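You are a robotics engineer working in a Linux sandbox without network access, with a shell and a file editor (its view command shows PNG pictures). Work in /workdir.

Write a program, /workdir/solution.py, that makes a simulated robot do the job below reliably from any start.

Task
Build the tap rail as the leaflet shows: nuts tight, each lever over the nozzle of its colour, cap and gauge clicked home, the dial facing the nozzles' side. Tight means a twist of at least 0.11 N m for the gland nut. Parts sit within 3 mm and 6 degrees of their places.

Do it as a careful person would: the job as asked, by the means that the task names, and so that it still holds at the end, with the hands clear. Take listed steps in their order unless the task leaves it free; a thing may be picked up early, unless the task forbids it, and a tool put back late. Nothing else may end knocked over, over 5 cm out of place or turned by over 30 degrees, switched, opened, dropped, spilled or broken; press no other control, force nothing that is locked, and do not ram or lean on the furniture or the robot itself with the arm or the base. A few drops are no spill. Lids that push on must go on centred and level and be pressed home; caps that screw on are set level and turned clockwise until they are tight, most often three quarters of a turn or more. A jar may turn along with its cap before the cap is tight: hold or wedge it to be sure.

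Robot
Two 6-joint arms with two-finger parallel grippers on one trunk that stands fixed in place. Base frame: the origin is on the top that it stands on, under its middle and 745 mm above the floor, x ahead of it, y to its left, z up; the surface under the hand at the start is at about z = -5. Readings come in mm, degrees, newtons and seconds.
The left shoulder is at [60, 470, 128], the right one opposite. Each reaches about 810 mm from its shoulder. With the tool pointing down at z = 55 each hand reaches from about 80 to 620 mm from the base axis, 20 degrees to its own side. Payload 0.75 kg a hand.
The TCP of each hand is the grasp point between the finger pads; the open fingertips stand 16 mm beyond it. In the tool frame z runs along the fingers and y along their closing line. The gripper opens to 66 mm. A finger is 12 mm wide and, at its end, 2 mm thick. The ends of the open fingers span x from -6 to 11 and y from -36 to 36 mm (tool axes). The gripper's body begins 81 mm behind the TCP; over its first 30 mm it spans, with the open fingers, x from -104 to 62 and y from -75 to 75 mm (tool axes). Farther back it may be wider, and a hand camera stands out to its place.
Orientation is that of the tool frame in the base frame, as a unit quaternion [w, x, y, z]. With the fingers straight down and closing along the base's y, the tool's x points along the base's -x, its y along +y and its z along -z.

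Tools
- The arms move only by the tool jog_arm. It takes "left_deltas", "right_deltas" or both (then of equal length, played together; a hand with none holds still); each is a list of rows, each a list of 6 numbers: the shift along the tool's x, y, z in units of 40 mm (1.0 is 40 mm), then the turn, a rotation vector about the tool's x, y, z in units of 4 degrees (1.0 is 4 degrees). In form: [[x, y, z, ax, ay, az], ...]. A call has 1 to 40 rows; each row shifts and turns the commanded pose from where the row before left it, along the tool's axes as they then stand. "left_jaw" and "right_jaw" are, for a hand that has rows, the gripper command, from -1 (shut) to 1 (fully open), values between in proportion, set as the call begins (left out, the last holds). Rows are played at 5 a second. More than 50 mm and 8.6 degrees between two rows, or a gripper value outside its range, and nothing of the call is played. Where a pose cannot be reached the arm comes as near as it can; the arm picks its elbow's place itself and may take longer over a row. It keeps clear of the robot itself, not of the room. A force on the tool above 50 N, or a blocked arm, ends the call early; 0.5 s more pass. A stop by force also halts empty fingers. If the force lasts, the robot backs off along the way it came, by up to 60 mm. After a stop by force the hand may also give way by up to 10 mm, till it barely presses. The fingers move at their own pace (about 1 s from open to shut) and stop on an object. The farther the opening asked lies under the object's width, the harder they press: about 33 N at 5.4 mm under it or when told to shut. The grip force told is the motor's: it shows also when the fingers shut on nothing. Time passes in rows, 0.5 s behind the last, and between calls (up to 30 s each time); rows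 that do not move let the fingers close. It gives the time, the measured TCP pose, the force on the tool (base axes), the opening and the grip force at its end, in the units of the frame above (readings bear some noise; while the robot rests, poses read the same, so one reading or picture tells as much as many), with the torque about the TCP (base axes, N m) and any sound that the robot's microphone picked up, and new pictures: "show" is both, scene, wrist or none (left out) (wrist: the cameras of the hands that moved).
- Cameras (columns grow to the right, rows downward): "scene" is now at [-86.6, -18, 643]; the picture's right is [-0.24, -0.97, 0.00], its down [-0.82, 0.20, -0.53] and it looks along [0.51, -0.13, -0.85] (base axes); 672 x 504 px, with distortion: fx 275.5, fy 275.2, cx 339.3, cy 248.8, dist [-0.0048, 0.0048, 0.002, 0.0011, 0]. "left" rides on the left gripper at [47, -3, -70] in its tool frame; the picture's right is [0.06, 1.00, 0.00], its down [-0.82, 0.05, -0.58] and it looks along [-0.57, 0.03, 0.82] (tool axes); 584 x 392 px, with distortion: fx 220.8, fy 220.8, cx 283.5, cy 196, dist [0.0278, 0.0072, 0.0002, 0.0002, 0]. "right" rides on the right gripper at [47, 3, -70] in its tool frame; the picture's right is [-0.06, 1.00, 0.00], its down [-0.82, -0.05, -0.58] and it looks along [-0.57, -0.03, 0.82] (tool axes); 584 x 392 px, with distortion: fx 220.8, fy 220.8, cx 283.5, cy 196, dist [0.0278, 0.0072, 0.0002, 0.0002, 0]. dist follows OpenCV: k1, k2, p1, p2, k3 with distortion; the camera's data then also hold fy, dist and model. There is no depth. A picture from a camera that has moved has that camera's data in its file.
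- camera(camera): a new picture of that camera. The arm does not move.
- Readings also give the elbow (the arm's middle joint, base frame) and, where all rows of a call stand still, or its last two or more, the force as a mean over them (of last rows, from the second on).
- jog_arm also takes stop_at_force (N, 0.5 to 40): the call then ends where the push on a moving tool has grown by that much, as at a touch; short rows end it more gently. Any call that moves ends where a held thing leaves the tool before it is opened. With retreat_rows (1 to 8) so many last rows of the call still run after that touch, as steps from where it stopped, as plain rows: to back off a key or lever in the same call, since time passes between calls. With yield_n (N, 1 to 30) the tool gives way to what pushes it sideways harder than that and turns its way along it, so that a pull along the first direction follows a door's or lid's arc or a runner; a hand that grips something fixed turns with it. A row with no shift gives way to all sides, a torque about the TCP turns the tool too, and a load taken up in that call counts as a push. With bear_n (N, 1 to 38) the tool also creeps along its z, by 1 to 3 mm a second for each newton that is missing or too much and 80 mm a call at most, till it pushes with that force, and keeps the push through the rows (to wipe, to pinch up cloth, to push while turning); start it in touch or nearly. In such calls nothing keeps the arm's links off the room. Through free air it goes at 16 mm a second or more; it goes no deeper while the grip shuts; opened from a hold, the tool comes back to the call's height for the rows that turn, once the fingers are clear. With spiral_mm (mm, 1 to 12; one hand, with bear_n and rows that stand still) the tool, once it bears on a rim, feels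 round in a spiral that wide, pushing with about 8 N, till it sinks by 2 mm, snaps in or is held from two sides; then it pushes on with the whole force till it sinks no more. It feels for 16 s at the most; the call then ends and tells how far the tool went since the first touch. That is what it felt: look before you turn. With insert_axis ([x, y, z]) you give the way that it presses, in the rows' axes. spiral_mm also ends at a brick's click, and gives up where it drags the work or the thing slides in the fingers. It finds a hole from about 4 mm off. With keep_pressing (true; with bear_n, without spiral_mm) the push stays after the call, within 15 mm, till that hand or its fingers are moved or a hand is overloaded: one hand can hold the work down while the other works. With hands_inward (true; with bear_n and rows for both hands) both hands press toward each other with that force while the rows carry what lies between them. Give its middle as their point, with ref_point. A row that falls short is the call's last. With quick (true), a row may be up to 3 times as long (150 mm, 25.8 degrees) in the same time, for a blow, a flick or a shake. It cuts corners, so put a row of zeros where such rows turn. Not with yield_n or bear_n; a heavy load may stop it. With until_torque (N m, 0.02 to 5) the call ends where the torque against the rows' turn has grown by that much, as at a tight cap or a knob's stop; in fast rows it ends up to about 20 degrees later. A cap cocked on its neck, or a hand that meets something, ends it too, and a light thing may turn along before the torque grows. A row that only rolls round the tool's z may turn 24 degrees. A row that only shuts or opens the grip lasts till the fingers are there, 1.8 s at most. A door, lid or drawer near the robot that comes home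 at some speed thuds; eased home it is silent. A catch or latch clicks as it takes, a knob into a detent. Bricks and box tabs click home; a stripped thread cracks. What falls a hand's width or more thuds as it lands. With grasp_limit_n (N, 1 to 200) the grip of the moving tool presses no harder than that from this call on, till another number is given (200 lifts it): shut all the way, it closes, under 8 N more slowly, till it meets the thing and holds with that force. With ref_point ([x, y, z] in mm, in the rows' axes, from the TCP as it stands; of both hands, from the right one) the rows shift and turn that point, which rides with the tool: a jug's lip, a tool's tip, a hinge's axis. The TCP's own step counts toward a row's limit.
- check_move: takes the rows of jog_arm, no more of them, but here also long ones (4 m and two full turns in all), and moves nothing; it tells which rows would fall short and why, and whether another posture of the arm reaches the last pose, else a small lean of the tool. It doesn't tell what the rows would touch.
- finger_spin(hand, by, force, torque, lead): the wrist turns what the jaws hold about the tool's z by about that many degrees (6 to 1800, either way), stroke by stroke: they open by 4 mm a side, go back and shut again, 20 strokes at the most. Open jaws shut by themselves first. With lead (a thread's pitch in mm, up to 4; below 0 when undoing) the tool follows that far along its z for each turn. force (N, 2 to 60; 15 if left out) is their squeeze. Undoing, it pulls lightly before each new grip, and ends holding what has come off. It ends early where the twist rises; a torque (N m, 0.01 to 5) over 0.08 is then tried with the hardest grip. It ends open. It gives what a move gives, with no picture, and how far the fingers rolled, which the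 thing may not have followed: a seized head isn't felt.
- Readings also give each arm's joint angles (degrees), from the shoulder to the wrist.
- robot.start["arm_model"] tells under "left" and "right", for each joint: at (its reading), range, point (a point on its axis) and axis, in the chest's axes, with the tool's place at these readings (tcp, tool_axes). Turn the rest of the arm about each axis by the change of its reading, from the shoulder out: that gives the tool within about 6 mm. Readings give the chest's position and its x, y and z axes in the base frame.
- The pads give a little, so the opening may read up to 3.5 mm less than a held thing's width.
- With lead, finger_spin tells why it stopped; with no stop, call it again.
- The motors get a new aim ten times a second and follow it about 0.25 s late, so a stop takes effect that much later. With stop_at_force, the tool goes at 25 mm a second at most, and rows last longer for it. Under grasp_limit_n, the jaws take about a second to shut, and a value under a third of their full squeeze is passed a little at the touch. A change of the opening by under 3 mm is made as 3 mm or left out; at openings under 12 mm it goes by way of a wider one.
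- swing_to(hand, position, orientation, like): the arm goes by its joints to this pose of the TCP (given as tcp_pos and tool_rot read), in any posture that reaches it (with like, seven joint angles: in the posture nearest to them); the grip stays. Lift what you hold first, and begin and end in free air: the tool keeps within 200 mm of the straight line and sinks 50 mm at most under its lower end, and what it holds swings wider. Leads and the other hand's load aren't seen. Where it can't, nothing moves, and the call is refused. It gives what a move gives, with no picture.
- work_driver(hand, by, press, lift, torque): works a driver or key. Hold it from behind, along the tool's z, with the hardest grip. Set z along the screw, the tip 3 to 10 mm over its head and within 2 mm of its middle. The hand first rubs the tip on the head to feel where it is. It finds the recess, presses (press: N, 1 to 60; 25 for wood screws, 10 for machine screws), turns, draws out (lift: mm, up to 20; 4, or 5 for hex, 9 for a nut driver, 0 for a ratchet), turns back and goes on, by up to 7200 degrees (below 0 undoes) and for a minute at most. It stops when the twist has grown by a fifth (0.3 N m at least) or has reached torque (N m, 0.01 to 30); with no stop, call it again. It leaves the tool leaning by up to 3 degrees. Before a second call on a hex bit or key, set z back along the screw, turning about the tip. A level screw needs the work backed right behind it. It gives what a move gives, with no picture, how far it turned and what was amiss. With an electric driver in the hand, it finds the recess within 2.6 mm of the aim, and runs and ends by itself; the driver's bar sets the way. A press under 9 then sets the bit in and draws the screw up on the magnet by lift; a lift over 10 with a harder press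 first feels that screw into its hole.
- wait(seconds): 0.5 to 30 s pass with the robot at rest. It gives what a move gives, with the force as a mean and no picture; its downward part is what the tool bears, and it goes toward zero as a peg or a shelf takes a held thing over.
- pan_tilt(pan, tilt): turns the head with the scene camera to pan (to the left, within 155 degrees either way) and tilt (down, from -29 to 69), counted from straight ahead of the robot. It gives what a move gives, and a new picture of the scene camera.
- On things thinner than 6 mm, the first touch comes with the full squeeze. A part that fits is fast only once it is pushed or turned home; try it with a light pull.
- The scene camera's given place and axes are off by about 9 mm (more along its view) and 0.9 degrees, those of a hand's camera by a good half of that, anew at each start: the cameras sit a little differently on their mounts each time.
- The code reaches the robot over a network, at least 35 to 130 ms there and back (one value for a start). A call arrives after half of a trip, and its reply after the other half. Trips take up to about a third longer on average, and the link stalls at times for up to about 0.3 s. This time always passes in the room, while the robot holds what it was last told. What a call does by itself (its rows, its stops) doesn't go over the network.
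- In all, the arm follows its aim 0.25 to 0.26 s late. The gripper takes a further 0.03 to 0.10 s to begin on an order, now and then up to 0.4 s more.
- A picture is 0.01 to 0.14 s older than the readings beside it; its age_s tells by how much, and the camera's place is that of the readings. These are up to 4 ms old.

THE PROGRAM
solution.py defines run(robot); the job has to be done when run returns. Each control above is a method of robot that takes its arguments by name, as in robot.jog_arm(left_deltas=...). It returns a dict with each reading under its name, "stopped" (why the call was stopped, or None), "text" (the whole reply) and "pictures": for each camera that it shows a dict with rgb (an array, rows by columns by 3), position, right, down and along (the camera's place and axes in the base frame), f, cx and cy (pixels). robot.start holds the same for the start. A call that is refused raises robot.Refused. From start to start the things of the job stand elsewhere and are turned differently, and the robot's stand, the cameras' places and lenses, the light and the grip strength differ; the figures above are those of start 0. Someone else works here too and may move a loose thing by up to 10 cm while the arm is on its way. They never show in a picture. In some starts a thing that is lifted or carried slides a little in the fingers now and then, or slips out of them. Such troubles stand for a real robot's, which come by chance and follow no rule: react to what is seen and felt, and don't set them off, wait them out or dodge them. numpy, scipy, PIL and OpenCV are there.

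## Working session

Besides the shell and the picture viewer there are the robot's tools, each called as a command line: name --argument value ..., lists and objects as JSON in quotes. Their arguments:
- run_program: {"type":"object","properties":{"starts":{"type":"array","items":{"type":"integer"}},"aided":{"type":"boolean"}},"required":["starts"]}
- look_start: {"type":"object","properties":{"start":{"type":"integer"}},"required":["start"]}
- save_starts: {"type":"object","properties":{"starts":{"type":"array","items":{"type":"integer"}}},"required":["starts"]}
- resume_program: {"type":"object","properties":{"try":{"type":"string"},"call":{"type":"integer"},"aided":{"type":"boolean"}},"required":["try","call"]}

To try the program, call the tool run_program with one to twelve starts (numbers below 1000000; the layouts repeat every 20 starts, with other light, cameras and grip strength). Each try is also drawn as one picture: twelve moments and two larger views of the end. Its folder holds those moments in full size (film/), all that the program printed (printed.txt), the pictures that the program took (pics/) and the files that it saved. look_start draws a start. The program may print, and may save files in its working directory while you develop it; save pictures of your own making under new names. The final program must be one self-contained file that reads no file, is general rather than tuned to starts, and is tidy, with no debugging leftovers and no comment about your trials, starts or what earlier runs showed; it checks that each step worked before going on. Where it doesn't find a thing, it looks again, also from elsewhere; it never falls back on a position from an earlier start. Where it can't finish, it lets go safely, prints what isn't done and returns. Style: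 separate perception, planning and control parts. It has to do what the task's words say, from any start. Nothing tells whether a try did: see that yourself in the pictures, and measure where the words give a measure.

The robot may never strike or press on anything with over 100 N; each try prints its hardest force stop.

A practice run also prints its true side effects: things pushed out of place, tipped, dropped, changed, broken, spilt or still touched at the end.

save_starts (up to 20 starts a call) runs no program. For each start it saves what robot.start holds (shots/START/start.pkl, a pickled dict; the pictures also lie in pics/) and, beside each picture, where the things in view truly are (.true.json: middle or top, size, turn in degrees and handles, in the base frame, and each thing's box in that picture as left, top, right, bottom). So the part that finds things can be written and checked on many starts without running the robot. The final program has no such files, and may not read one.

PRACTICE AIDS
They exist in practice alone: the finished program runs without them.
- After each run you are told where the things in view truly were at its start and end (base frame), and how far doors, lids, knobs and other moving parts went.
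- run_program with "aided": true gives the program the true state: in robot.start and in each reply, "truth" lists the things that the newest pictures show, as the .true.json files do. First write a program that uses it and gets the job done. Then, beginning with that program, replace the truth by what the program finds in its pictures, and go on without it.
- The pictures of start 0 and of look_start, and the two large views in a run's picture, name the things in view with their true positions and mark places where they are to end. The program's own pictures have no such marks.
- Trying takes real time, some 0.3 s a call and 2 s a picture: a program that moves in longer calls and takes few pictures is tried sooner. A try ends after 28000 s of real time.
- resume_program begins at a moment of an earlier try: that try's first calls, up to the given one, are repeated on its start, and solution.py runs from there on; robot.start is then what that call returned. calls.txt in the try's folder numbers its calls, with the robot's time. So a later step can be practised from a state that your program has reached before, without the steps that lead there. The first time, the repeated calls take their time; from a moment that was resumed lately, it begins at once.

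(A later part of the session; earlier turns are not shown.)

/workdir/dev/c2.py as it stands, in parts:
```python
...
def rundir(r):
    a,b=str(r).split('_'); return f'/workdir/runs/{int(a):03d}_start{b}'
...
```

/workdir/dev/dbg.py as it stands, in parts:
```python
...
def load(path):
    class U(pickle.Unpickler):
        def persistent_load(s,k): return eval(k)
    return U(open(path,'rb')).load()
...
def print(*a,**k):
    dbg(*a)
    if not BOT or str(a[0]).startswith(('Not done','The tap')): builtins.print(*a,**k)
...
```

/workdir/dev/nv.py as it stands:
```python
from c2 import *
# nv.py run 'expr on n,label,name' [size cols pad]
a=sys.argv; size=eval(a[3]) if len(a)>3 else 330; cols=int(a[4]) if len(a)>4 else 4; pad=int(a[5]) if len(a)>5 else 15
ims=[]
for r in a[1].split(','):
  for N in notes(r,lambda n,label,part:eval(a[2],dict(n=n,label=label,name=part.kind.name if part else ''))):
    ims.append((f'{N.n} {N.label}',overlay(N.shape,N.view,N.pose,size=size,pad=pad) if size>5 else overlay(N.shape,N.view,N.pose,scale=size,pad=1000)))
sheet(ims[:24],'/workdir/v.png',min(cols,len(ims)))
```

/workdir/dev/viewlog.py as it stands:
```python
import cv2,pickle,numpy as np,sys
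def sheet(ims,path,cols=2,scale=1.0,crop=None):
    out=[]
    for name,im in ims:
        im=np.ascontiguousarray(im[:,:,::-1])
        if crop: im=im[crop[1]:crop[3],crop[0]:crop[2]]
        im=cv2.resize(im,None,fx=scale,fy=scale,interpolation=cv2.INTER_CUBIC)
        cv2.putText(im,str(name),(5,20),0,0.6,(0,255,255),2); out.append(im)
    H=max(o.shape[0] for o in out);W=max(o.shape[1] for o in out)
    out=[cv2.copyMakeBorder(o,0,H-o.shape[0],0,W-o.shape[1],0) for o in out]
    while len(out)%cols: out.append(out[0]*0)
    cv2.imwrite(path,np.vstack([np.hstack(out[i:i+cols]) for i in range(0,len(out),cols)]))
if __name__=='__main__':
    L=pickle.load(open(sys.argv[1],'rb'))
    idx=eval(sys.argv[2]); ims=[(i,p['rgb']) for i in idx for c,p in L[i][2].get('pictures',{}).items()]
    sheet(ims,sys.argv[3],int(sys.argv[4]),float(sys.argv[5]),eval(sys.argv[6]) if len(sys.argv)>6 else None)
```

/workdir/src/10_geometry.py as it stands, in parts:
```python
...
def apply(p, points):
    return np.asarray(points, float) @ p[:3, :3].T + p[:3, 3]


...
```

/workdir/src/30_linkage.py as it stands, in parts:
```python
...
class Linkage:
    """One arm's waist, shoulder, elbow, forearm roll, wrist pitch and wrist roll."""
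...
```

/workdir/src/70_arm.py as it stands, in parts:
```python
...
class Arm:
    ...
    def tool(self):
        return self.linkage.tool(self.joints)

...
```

View /workdir/v.png

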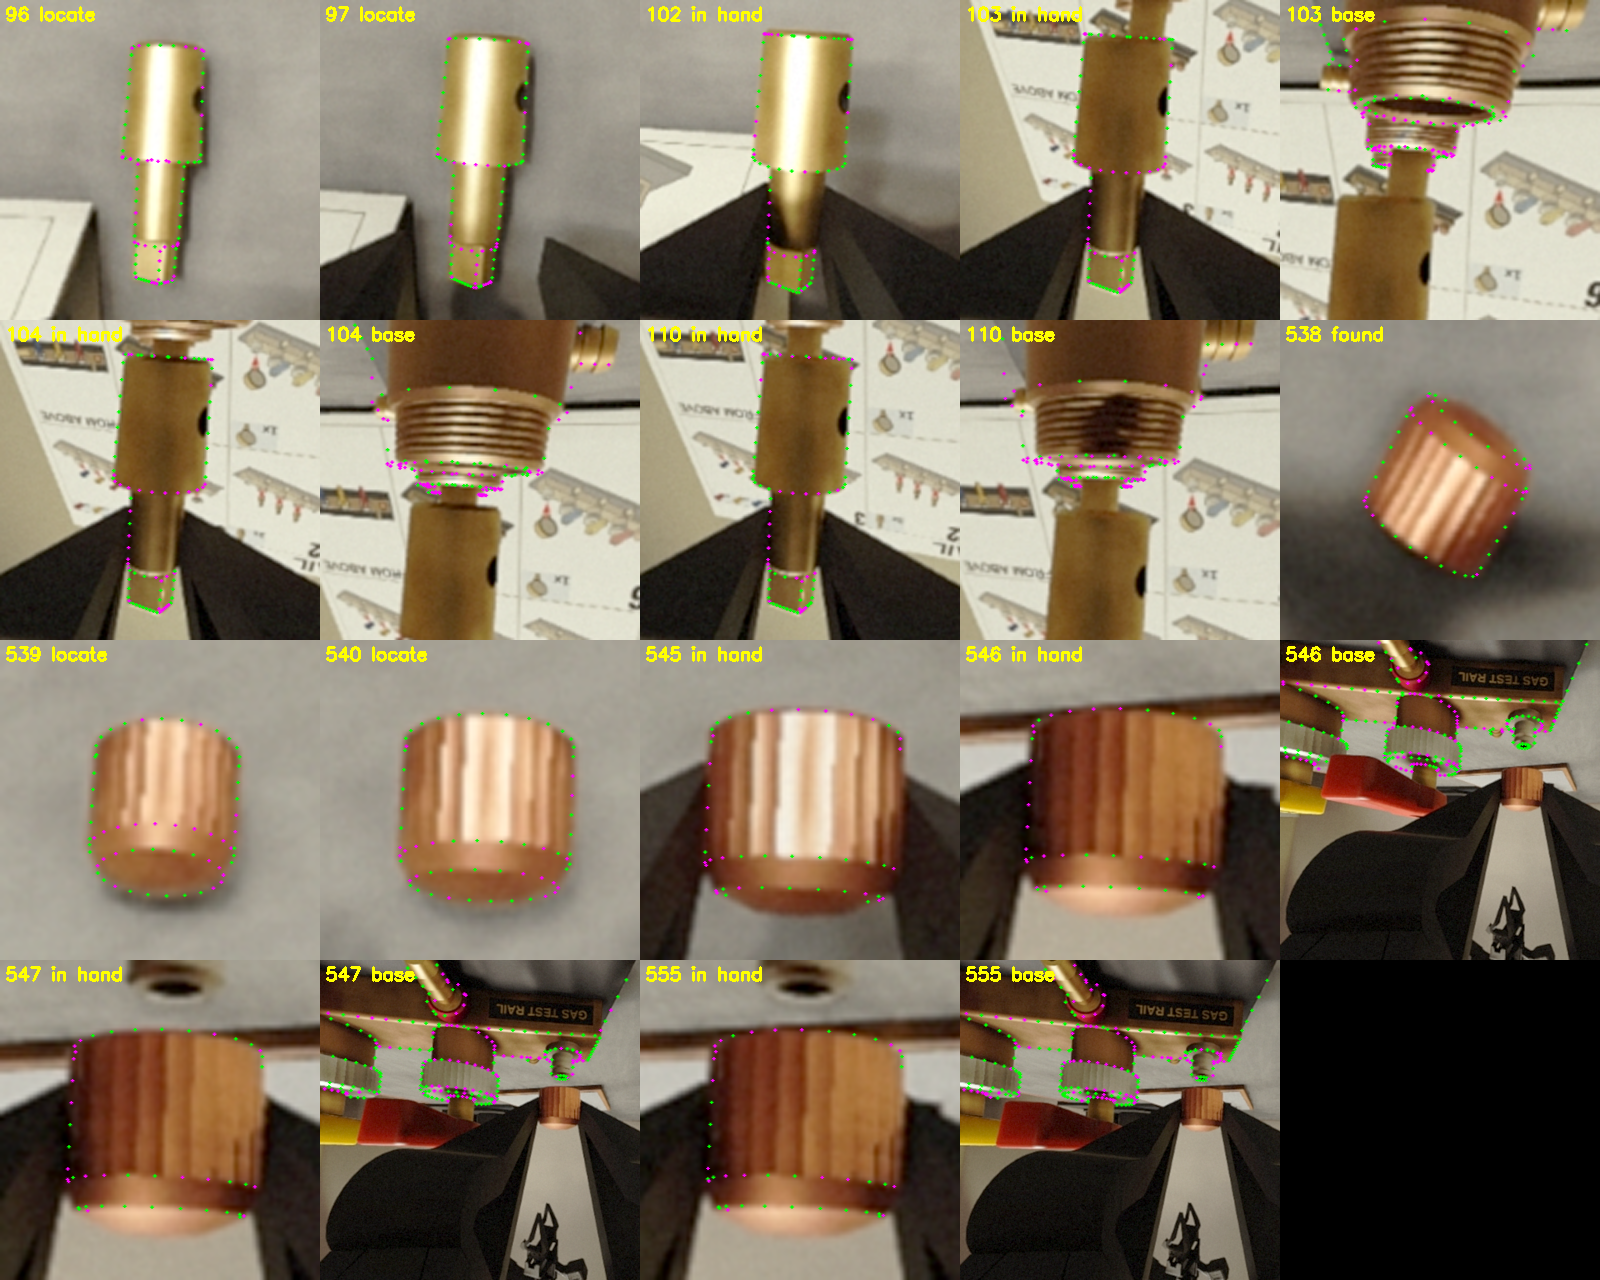

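```bash
cd /workdir/runs; awk '$1>=486 && $1<=552' 030_start19/log.txt | cut -c1-170 | head -70; awk '$1>=25 && $1<=52' 030_start46/log.txt | cut -c1-170; awk '$1>=183 && $1<=212' 030_start46/log.txt | cut -c1-170; cd ../dev;  python nv.py 30_19 '494<n<523' 320 5 40
```

```text
486 inspect yellow lever q 0.84 308 [-0.1 0.2 -0.5 0.6 0.9 0.0] yaw6 tilt5 T[0.1 2.2 3.9] yaw6 tilt5
486 sits yellow lever [0.2 0.9 0.3 5.1 0.2 0.7]
486 ===== blue lever over its nozzle real 1003 cpu 110 sim 920.5
488 inspect taper plug q 0.85 74 [0.2 0.3 0.3 -0.2 -0.2 0.1] yaw8 tilt1 T[0.0 1.2 3.0] yaw8 tilt0
488 sits taper plug [0.0 0.1 0.1 -0.3 -0.4 2.6]
488 MOVE blue lever [399.6 -193.7 4.5] right hold (0 0 7) tilts 10 10 open 35.90 to [373.2 6.6 61.5] seat cost 2.21 cpu 110
490 locate blue lever q 0.82 166 [0.8 -1.4 1.4 0.3 -0.2 -0.5] yaw-108 tilt0 T[-0.1 3.3 4.1] yaw-107 tilt0
491 locate blue lever q 0.80 185 [-0.6 0.7 1.2 0.7 0.2 0.4] yaw-108 tilt1 T[0.5 2.8 2.7] yaw-107 tilt0
494 reached err [0.1 -0.1 0.5 -0.0 0.9 0.2] F [0.5 0.3 2.9] T -0.03 w 35.90 roll 63
496 in hand blue lever q 0.63 110 [0.5 0.1 -0.6 0.2 1.3 0.6] yaw-109 tilt2 T[0.8 1.9 1.9] yaw-108 tilt0
497 in hand blue lever q 0.62 103 [-0.4 -0.1 0.3 -0.1 -0.4 0.1] yaw8 tilt0 T[0.5 1.9 4.5] yaw9 tilt2
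497 base s 0.67 1935 [-0.1 -1.3 0.2 -0.3 0.2 0.2]
498 in hand blue lever q 0.56 85 [-0.3 -0.0 0.4 -0.2 0.3 0.1] yaw8 tilt1 T[0.3 1.1 4.3] yaw9 tilt1
498 base s 0.67 1868 [0.2 0.3 -0.0 -0.3 0.2 -0.1]
499    low 16 [0.9 0.9 18.5] Fz -0
500    low 13 [-0.3 0.8 16.4] Fz -2
501    low 10 [0.8 0.5 13.0] Fz 2
502    low 10 [-1.1 -1.9 12.9] Fz -2
503    low 10 [-0.0 0.6 13.0] Fz 1
504    low 10 [0.2 0.8 12.6] Fz -1
505    low 10 [0.5 -0.8 11.0] Fz 0
506    low 7 [-0.6 0.1 9.5] Fz 1
507    low 4 [-0.8 -0.2 5.5] Fz -1
508    low 1 [0.0 0.6 2.2] Fz 2
509    low -2 [0.5 1.2 1.1] Fz 3
509 hop 0 1.05
514 inspect blue lever q -0.01 -86 [-6.7 -4.9 -20.5 7.1 1.1 -2.2] yaw3 tilt9 T[40.8 -114.9 -64.9] yaw-29 tilt180
515 inspect blue lever q -0.05 -200 [-6.9 -5.1 -20.6 7.0 -0.8 -7.8] yaw-3 tilt8 T[42.6 -115.0 -65.0] yaw-29 tilt180
516 inspect blue lever q -0.08 -329 [-6.6 -4.8 -20.2 6.8 -0.6 -6.9] yaw-2 tilt8 T[42.9 -114.9 -65.4] yaw-29 tilt180
516 sits blue lever [7.0 3.9 19.8 1.4 0.0 0.0]
516 blue lever over its nozzle: the blue lever is not in its seat
516 SETBACK lose < inspect < leave < set_in < bring < advance < do
518 inspect taper plug q 0.87 62 [-0.1 -0.3 0.2 -1.0 0.2 175.2] yaw-177 tilt0 T[-0.2 1.4 2.8] yaw10 tilt0
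518 sits taper plug [-0.1 -0.2 0.3 0.1 -0.2 -2.1]
524 identify [391.9 -143.1 -10.5] ((gla 0.18 -52) (blu 0.97 282) (pre 0.05 -170))
524 found blue lever q 0.97 282 [407.3 -148.3 -12.3] yaw150 tilt0 T[-1.2 3.6 5.3] yaw-29 tilt180
524 MOVE blue lever [415.0 -134.7 -5.3] right hold (0 0 7) tilts 10 10 open 35.90 to [373.3 6.9 61.5] seat cost 2.68 cpu 115
525 locate blue lever q 0.92 171 [-1.2 0.8 -0.4 0.0 -0.0 -0.6] yaw150 tilt0 T[-0.2 2.9 5.7] yaw-29 tilt180
526 locate blue lever q 0.87 210 [0.0 -0.2 1.5 0.0 0.1 -0.0] yaw150 tilt0 T[-0.2 3.1 4.2] yaw-29 tilt180
529 reached err [0.5 0.7 0.7 -0.1 1.0 -0.0] F [1.0 1.1 2.0] T -0.01 w 35.80 roll -15
531 in hand blue lever q 0.63 103 [-0.1 0.1 -1.1 -0.5 1.4 0.1] yaw149 tilt3 T[0.6 1.5 4.8] yaw-30 tilt178
532 in hand blue lever q 0.79 160 [0.1 -0.0 0.1 -0.1 -0.7 0.2] yaw3 tilt1 T[-0.0 2.2 5.0] yaw-176 tilt179
533 in hand blue lever q 0.81 165 [0.3 0.0 -0.4 -0.0 0.4 0.0] yaw3 tilt0 T[-0.1 2.1 3.7] yaw-176 tilt179
534    low 16 [2.0 0.7 18.6] Fz -0
535    low 13 [0.1 0.1 15.2] Fz 2
536    low 10 [-0.2 0.1 10.6] Fz 2
537    low 7 [0.6 0.9 10.3] Fz 8
538    low 4 [0.6 1.0 10.2] Fz 5
539    low 1 [-1.1 -1.2 2.6] Fz 3
540    low -2 [-0.9 -1.2 0.7] Fz 3
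540 hop 0 0.72
545 inspect blue lever q -0.13 -106 [-6.3 -0.7 -11.0 4.6 -0.8 -3.9] yaw2 tilt4 T[72.1 -37.4 -66.3] yaw-155 tilt90
546 inspect blue lever q -0.09 -229 [-6.8 -1.0 -13.5 9.0 -1.3 -7.7] yaw-2 tilt9 T[74.2 -37.0 -62.4] yaw-155 tilt90
547 inspect blue lever q -0.14 -389 [-5.8 -1.2 -11.1 6.0 -0.9 -3.3] yaw2 tilt6 T[71.6 -35.7 -65.8] yaw-155 tilt90
547 sits blue lever [5.7 1.1 12.2 -0.3 1.3 0.1]
547 blue lever over its nozzle: the blue lever is not in its seat
547 SETBACK lose < inspect < leave < set_in < bring < advance < do
549 inspect taper plug q 0.89 62 [-0.1 -0.1 -0.1 -0.9 -0.2 179.2] yaw2 tilt0 T[0.3 1.8 2.9] yaw6 tilt0
549 sits taper plug [-0.2 -0.3 0.2 -0.0 -0.4 -2.9]
25 identify [388.0 -380.5 -10.2] ((tap 0.13 -99) (gla 0.07 -93) (red 0.78 308) (bla 0.08 -59) (pre -0.14 -267))
25 found red lever q 0.78 308 [416.4 -405.1 0.3] yaw-131 tilt1 T[0.2 1.3 0.7] yaw-129 tilt0
26 identify [334.2 -239.9 -10.2] ((tap 0.22 -39) (gla 0.18 -85) (yel 0.01 -5) (bla -0.08 -103) (pre 0.62 281))
26 found pressure gauge q 0.62 281 [371.0 -199.8 9.7] yaw-58 tilt90 T[-0.7 0.1 2.7] yaw-57 tilt90
27 identify [510.2 -199.7 -10.2] ((gla 0.20 -58) (pre -0.88 -793))
28 identify [496.7 -97.0 -10.2] ((gla 0.39 41) (pre -1.13 -204))
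39 calibrated left 8 [0.3 0.0 0.5 -0.5 0.5 1.1 -0.1 -0.2 0.0 -6.3 -0.8 15.5 0.2 -0.2 -0.1]
45 board left (0.63 0.17 0.36 0.25) 6 of 6 leaflet 0.51
46 identify [290.2 257.3 -10.6] ((tap 0.74 261) (gla 0.18 -52) (yel -0.03 -2) (bla 0.29 -3) (pre -0.17 -315))
46 found taper plug q 0.74 261 [293.1 257.0 0.3] yaw143 tilt0 T[2.9 0.0 1.2] yaw141 tilt0
47 identify [264.4 330.9 -10.6] ((tap 0.30 -2) (gla 0.21 -53) (red -0.37 -54) (bla 0.63 142) (pre -0.18 -285))
47 found blanking cap q 0.63 142 [260.9 332.5 -0.9] yaw-4 tilt0 T[3.2 -0.4 3.5] yaw164 tilt0
48 identify [468.2 217.0 -10.6] ((tap 0.57 153) (gla 0.22 -35) (yel 0.29 -7) (bla 0.21 -25) (pre -0.06 -194))
48 found taper plug q 0.57 153 [461.3 218.1 -4.9] yaw116 tilt63 T[1.4 0.2 3.3] yaw-70 tilt62
49 identify [236.1 152.3 -10.6] ((tap 0.70 242) (gla 0.15 -68) (yel 0.04 -98) (bla 0.27 -13) (pre -0.05 -315))
49 found taper plug q 0.70 242 [241.2 167.2 0.3] yaw68 tilt0 T[2.6 0.7 1.2] yaw62 tilt0
50 identify [349.2 133.7 -10.6] ((tap -0.10 -133) (gla 0.86 380) (yel -0.04 -91) (bla 0.05 -85) (pre -0.25 -271))
50 found gland nut q 0.86 380 [351.8 128.3 -11.9] yaw0 tilt0 T[2.2 1.7 2.9] yaw-64 tilt0
51 identify [344.7 368.4 -10.6] ((tap 0.09 -102) (gla 0.63 240) (yel -0.47 -56) (bla 0.12 -74) (pre -0.16 -259))
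51 found gland nut q 0.63 240 [342.6 360.3 -1.8] yaw-179 tilt29 T[2.4 0.2 1.7] yaw-120 tilt30
52 identify [409.8 142.2 -10.6] ((tap -0.33 -40) (gla 0.56 181) (yel -0.07 -72) (bla 0.07 -93) (pre -0.07 -166))
52 found gland nut q 0.56 181 [415.3 142.7 -5.6] yaw-30 tilt20 T[1.7 0.7 3.1] yaw-129 tilt21
52 colours ((0.88 0.02 0.00) (0.02 0.93 0.00) (0.05 0.03 0.69))
52 ===== plug of the red tap real 378 cpu 85 sim 211.6
52 MOVE taper plug [293.1 257.0 17.0] left hold (0 0 36) tilts 0 0 open 28 to [224.9 12.2 18.4] seat cost 0.14 cpu 86
183   ! jog_arm left hand out of reach, approached as far as the arm can: row 2 (row 2: joint 5 at its end (1 is at the shoulder); short by 9.0 mm and 0.0 degrees)
183 nut of the yellow tap, tight: the left arm was stopped: out of reach
183 SETBACK _play < _play2 < _play3 < follow < slide < withdraw < free_hand < advance < do
183 MOVE gland nut [415.3 140.3 0.9] left hold (0 0 7) tilts 10 10 open 52 to [278.8 -25.0 38.4] seat cost 0.41 cpu 93
185 locate gland nut q 0.69 143 [0.1 -1.2 0.7 -1.2 -0.7 -5.8] yaw-36 tilt19 T[1.9 1.8 2.3] yaw-128 tilt20
186 locate gland nut q 0.58 116 [0.4 0.6 1.1 1.4 0.2 3.2] yaw-33 tilt20 T[1.4 1.3 1.2] yaw-128 tilt20
192 reached err [-0.3 -0.1 -2.2 0.1 0.0 0.1] F [1.9 -2.7 1.4] T 0.01 w 51.90 roll 40
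194   ! jog_arm stopped in row 6 (left hand): the held thing left the tool; the commanded pose is now the measured one
194 nut of the yellow tap, tight: the left arm was stopped: stopped in row 6 (left hand): the held thing left the tool; the commanded pose is now the measured one
194 SETBACK _play < _play2 < _play3 < follow < slide < pick < bring < advance < do
195 nut of the yellow tap, tight: the gland nut slipped out of the fingers
195 SETBACK lose < check_grip < free_hand < advance < do
195 ===== nut of the blue tap, tight real 522 cpu 93 sim 414.7
201 identify [414.7 123.9 -10.6] ((gla 0.85 400) (pre -0.27 -282))
201 found gland nut q 0.85 400 [416.9 123.1 -11.9] yaw0 tilt0 T[1.1 1.9 2.9] yaw-122 tilt0
201 MOVE gland nut [342.6 363.8 4.3] left hold (0 0 7) tilts 15 15 open 52 to [334.2 -60.8 38.4] seat cost 1.23 cpu 97
202 locate gland nut q 0.58 104 [-0.5 0.2 0.7 -1.4 0.5 -2.1] yaw179 tilt31 T[1.7 -0.1 1.1] yaw-121 tilt30
203 locate gland nut q 0.59 120 [-0.2 0.2 0.5 0.4 -0.7 -1.7] yaw177 tilt30 T[1.9 -0.3 0.6] yaw-121 tilt30
206 reached err [-0.3 0.5 0.8 0.1 -0.1 -0.2] F [1.6 0.4 3.1] T -0.08 w 52.00 roll -67
208 in hand gland nut q 0.78 204 [-0.3 0.0 -0.2 1.3 -1.4 2.4] yaw175 tilt29 T[0.7 -0.1 -0.9] yaw-121 tilt29
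209 in hand gland nut q 0.48 75 [0.0 -0.0 0.2 0.1 0.0 0.0] yaw87 tilt0 T[2.2 -0.4 2.3] yaw154 tilt0
209 base s 0.42 579 [1.0 2.0 -1.1 0.0 0.1 -0.1]
210 in hand gland nut q 0.48 78 [0.1 -0.0 -0.1 0.1 0.3 -0.1] yaw87 tilt0 T[2.4 -0.7 1.6] yaw154 tilt1
210 base s 0.39 577 [0.3 -0.2 -0.9 -0.1 -0.3 -0.1]
210 nut of the blue tap, tight: the rail or a board is no longer where it was
210 SETBACK sight_base < take_aim < insert < set_in < bring < advance < do
212 landmark ((0.75 [0.1 -1.0 0.5 -0.4 -0.2 -0.1]) (0.75 [0.1 -1.0 0.5 -0.4 -0.2 -0.1]))
```

View /workdir/v.png

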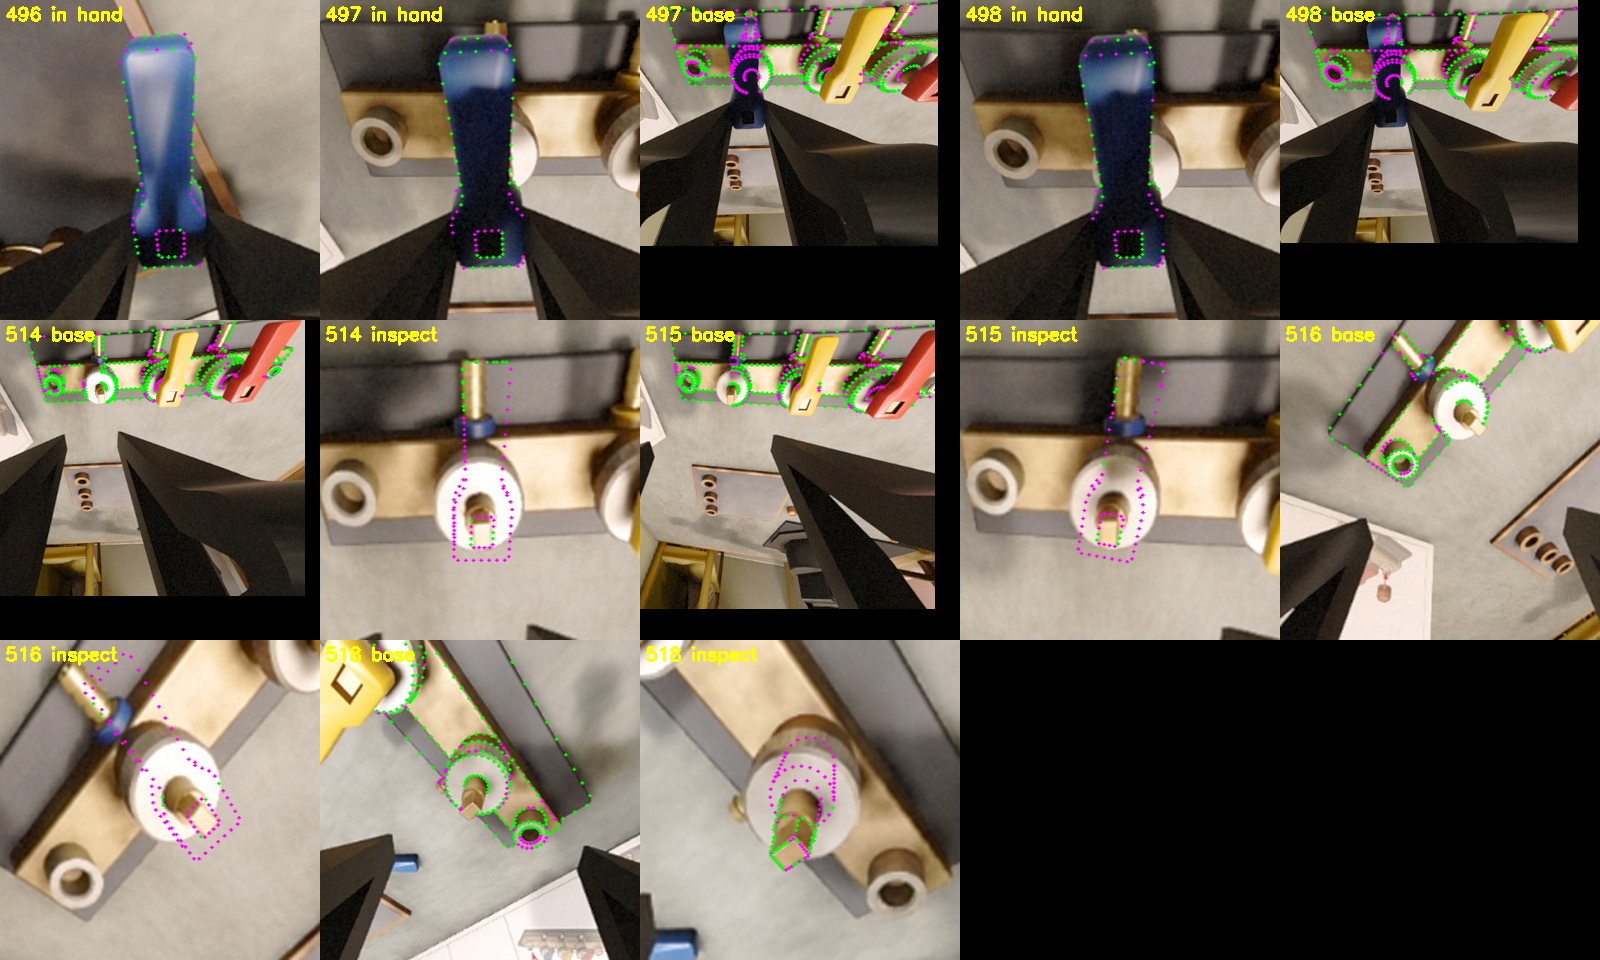

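```bash
cd /workdir/dev; cat > jl.py <<'EOF'
from c2 import *
np.set_printoptions(suppress=True,linewidth=220,precision=1)
J=np.load(rundir(sys.argv[1])+'/jlog.npy')
for x in J[(J[:,0]>=int(sys.argv[2]))&(J[:,0]<=int(sys.argv[3]))]:
    L=Linkage('right' if x[1]>0 else 'left'); print(int(x[0]),int(x[2]),'tip',apply(L.tool(x[9:15]),17*Z),'q',x[9:15],'aim-read',x[3:9]-x[9:15],'F',x[33:36])
EOF
python jl.py 30_19 507 515; python jl.py 30_19 539 546; sed -n '508,516p' ../runs/030_start19/calls.txt; python jl.py 30_46 126 136; awk '$1>=126 && $1<=136' ../runs/030_start46/log.txt | cut -c1-200
```

```text
507 2 tip [371.1  14.5  76.9] q [ 54.3  42.   52.1   8.1  77.9 -43.4] aim-read [ 0.4 -1.   0.7 -0.3 -0.7  0.4] F [-5.4 -7.5 -0.6]
508 2 tip [371.9  15.3  73.6] q [ 54.3  42.4  52.    8.1  77.5 -43.3] aim-read [ 0.4 -1.   1.2 -0.4 -1.   0.1] F [ 0.3 -0.3  2. ]
509 2 tip [372.3  15.9  72.5] q [ 54.3  42.5  52.    8.1  77.3 -43.5] aim-read [ 0.4 -1.   1.6 -0.5 -1.2  0.1] F [1.5 0.9 2.6]
510 1 tip [373.2  17.2  81. ] q [ 54.3  42.7  50.1   8.   78.9 -43.3] aim-read [ 0.  -1.6  1.4  0.  -1.6 -0.2] F [-6.8 -8.6 -1.7]
511 3 tip [376.3  17.9  82.8] q [ 54.2  41.9  51.3   7.9  77.2 -41. ] aim-read [ 0.3 -2.3  1.3 -0.2 -0.8  0.5] F [ 6.7 10.2  3.3]
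512 1 tip [378.2  18.8  91.8] q [ 54.1  41.7  50.    7.8  78.1 -40.9] aim-read [ 0.1 -1.2  0.7  0.1 -0.9 -0.1] F [-6.1 -9.3 -3.3]
513 3 tip [379.2  18.4  93.1] q [ 54.   41.9  49.4   7.9  78.7 -41.1] aim-read [ 0.2 -1.4  1.4 -0.1 -1.4  0.1] F [-8.1 -9.5 -1.4]
514 8 tip [382.4   3.1 155.8] q [ 52.7  40.2  40.5   8.   89.6 -40.7] aim-read [ 0.4 -3.2  1.2 -0.2 -1.   0.4] F [ 2.9  4.5 -1.5]
515 4 tip [376.    2.4 164.8] q [ 56.3  31.2  55.2  -0.2  76.9 -39.8] aim-read [ 0.3 -2.6  1.1 -0.2 -1.   0.3] F [ 7.2 10.8  3.3]
539 2 tip [371.2   8.   73.1] q [ 54.3  41.9  52.9   7.2  78.4 141.8] aim-read [ 0.3 -1.2  1.7 -0.  -1.1  0.1] F [1.9 1.7 2.6]
540 2 tip [371.4   8.   71.2] q [ 54.2  41.9  53.1   7.2  78.1 141.8] aim-read [ 0.3 -1.2  1.8 -0.  -1.6  0.1] F [-5.  -5.9  2.7]
541 1 tip [373.4   8.1  76.5] q [ 54.   41.9  52.1   7.3  78.9 141.7] aim-read [ 0.2 -1.4  0.5 -0.1 -0.8  0.1] F [-5.6 -6.  -1.8]
542 2 tip [374.    8.7  73.3] q [ 54.   42.9  51.    7.5  79.7 139.6] aim-read [ 0.1 -1.   0.7  0.1 -0.8 -0.1] F [-6.6 -8.5 -1.7]
543 1 tip [377.7  10.2  82.8] q [ 53.7  43.1  48.8   7.7  81.1 139.4] aim-read [ 0.3 -1.7  1.6 -0.2 -1.4  0.3] F [1.2 2.  1.6]
544 3 tip [378.4  10.3  82.7] q [ 53.6  43.1  48.9   7.7  80.9 139.4] aim-read [ 0.3 -1.7  1.6 -0.2 -1.2  0.2] F [-1.9 -2.  -0.8]
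545 8 tip [380.7  -1.5 151.8] q [ 52.7  42.1  37.5   7.5  93.3 140.4] aim-read [ 0.2 -2.2  1.8 -0.1 -1.3  0. ] F [-5.9 -6.  -2.9]
546 11 tip [379.2 -32.7 146.7] q [53.5 15.1 88.5  1.4 44.7 89.7] aim-read [ 0.5 -2.4  1.  -0.3 -0.8  0.2] F [4.6 7.4 1.5]
508 959.5 s jog_arm
509 960.5 s jog_arm
510 961.2 s jog_arm
511 962.5 s jog_arm
512 963.3 s jog_arm
513 964.6 s jog_arm
514 966.8 s jog_arm
515 968.4 s jog_arm
516 971.2 s jog_arm
126 8 tip [275.2 -73.9  84.1] q [-87.8  56.2  47.   63.9  90.4  73.2] aim-read [-0.2 -1.8 -1.8  0.1  0.5  0.9] F [ 0.2 -1.1 -3.7]
127 1 tip [274.8 -73.8  81. ] q [-87.8  56.3  47.3  63.6  90.1  72.7] aim-read [-0.  -1.6 -0.8  0.2  0.3  0.5] F [ -0.1 -13.5  -1.6]
128 3 tip [274.8 -73.5  80.5] q [-87.8  56.3  47.3  63.6  90.2  72.7] aim-read [-0.  -1.7 -0.8  0.3  0.2  0.4] F [ -0.3 -12.4  -0.7]
129 8 tip [213.4 -83.5 113.5] q [-93.9  58.3  36.9  62.8  99.2  77.3] aim-read [-0.2  0.  -1.7  0.4  0.5  0.7] F [ 0.9 14.   0.1]
130 1 tip [213.2 -83.2 111.8] q [-93.9  58.2  37.2  62.7  99.1  77.1] aim-read [ 0.  -1.5 -0.8  0.1  0.1  0.1] F [ -1.  -12.9  -0.2]
131 3 tip [213.3 -83.9 111.1] q [-93.9  58.3  37.3  62.7  98.9  76.9] aim-read [ 0.  -1.6 -0.9  0.1  0.3  0.3] F [ -1.6 -14.9  -0.8]
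133 1 tip [197.7 -86.  125.8] q [-95.3  59.   32.8  62.7 101.7  79. ] aim-read [-0.  -1.6  0.8 -0.1 -0.3 -0.7] F [ 1.   4.9 -1.8]
134 3 tip [197.7 -86.2 126.5] q [-95.3  59.   32.6  62.8 101.8  79. ] aim-read [ 0.  -1.7  1.  -0.2 -0.3 -0.6] F [ 0.5 -2.6 -1.3]
136 1 tip [194.5 -88.8 140.5] q [-95.6  59.4  29.1  63.1 102.9  80.3] aim-read [-0.1 -2.   2.4 -0.2 -0.8 -1.3] F [ 1.8  6.5 -2.6]
126 base s 0.62 787 [-1.1 -0.5 0.6 -0.1 -0.1 0.1]
126 inspect taper plug q 0.77 106 [0.9 0.6 -1.0 1.5 -0.1 -179.9] yaw-33 tilt0 T[2.8 0.7 2.4] yaw-34 tilt0
126 sits taper plug [1.0 0.7 -0.3 0.3 -0.3 0.0]
129 ===== nut of the red tap, tight real 480 cpu 92 sim 334.6
132   ! jog_arm left hand out of reach, approached as far as the arm can: row 3 (row 3: the arm would meet the robot's body; short by 10.0 mm and 0.0 degrees)
132 nut of the red tap, tight: the left arm was stopped: out of reach
132 SETBACK _play < _play2 < _play3 < follow < slide < withdraw < free_hand < advance < do
135   ! jog_arm left hand out of reach, approached as far as the arm can: row 2 (row 2: the arm would meet the robot's body; short by 9.0 mm and 0.0 degrees)
135 nut of the red tap, tight: the left arm was stopped: out of reach
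135 SETBACK _play < _play2 < _play3 < follow < slide < withdraw < free_hand < advance < do
```

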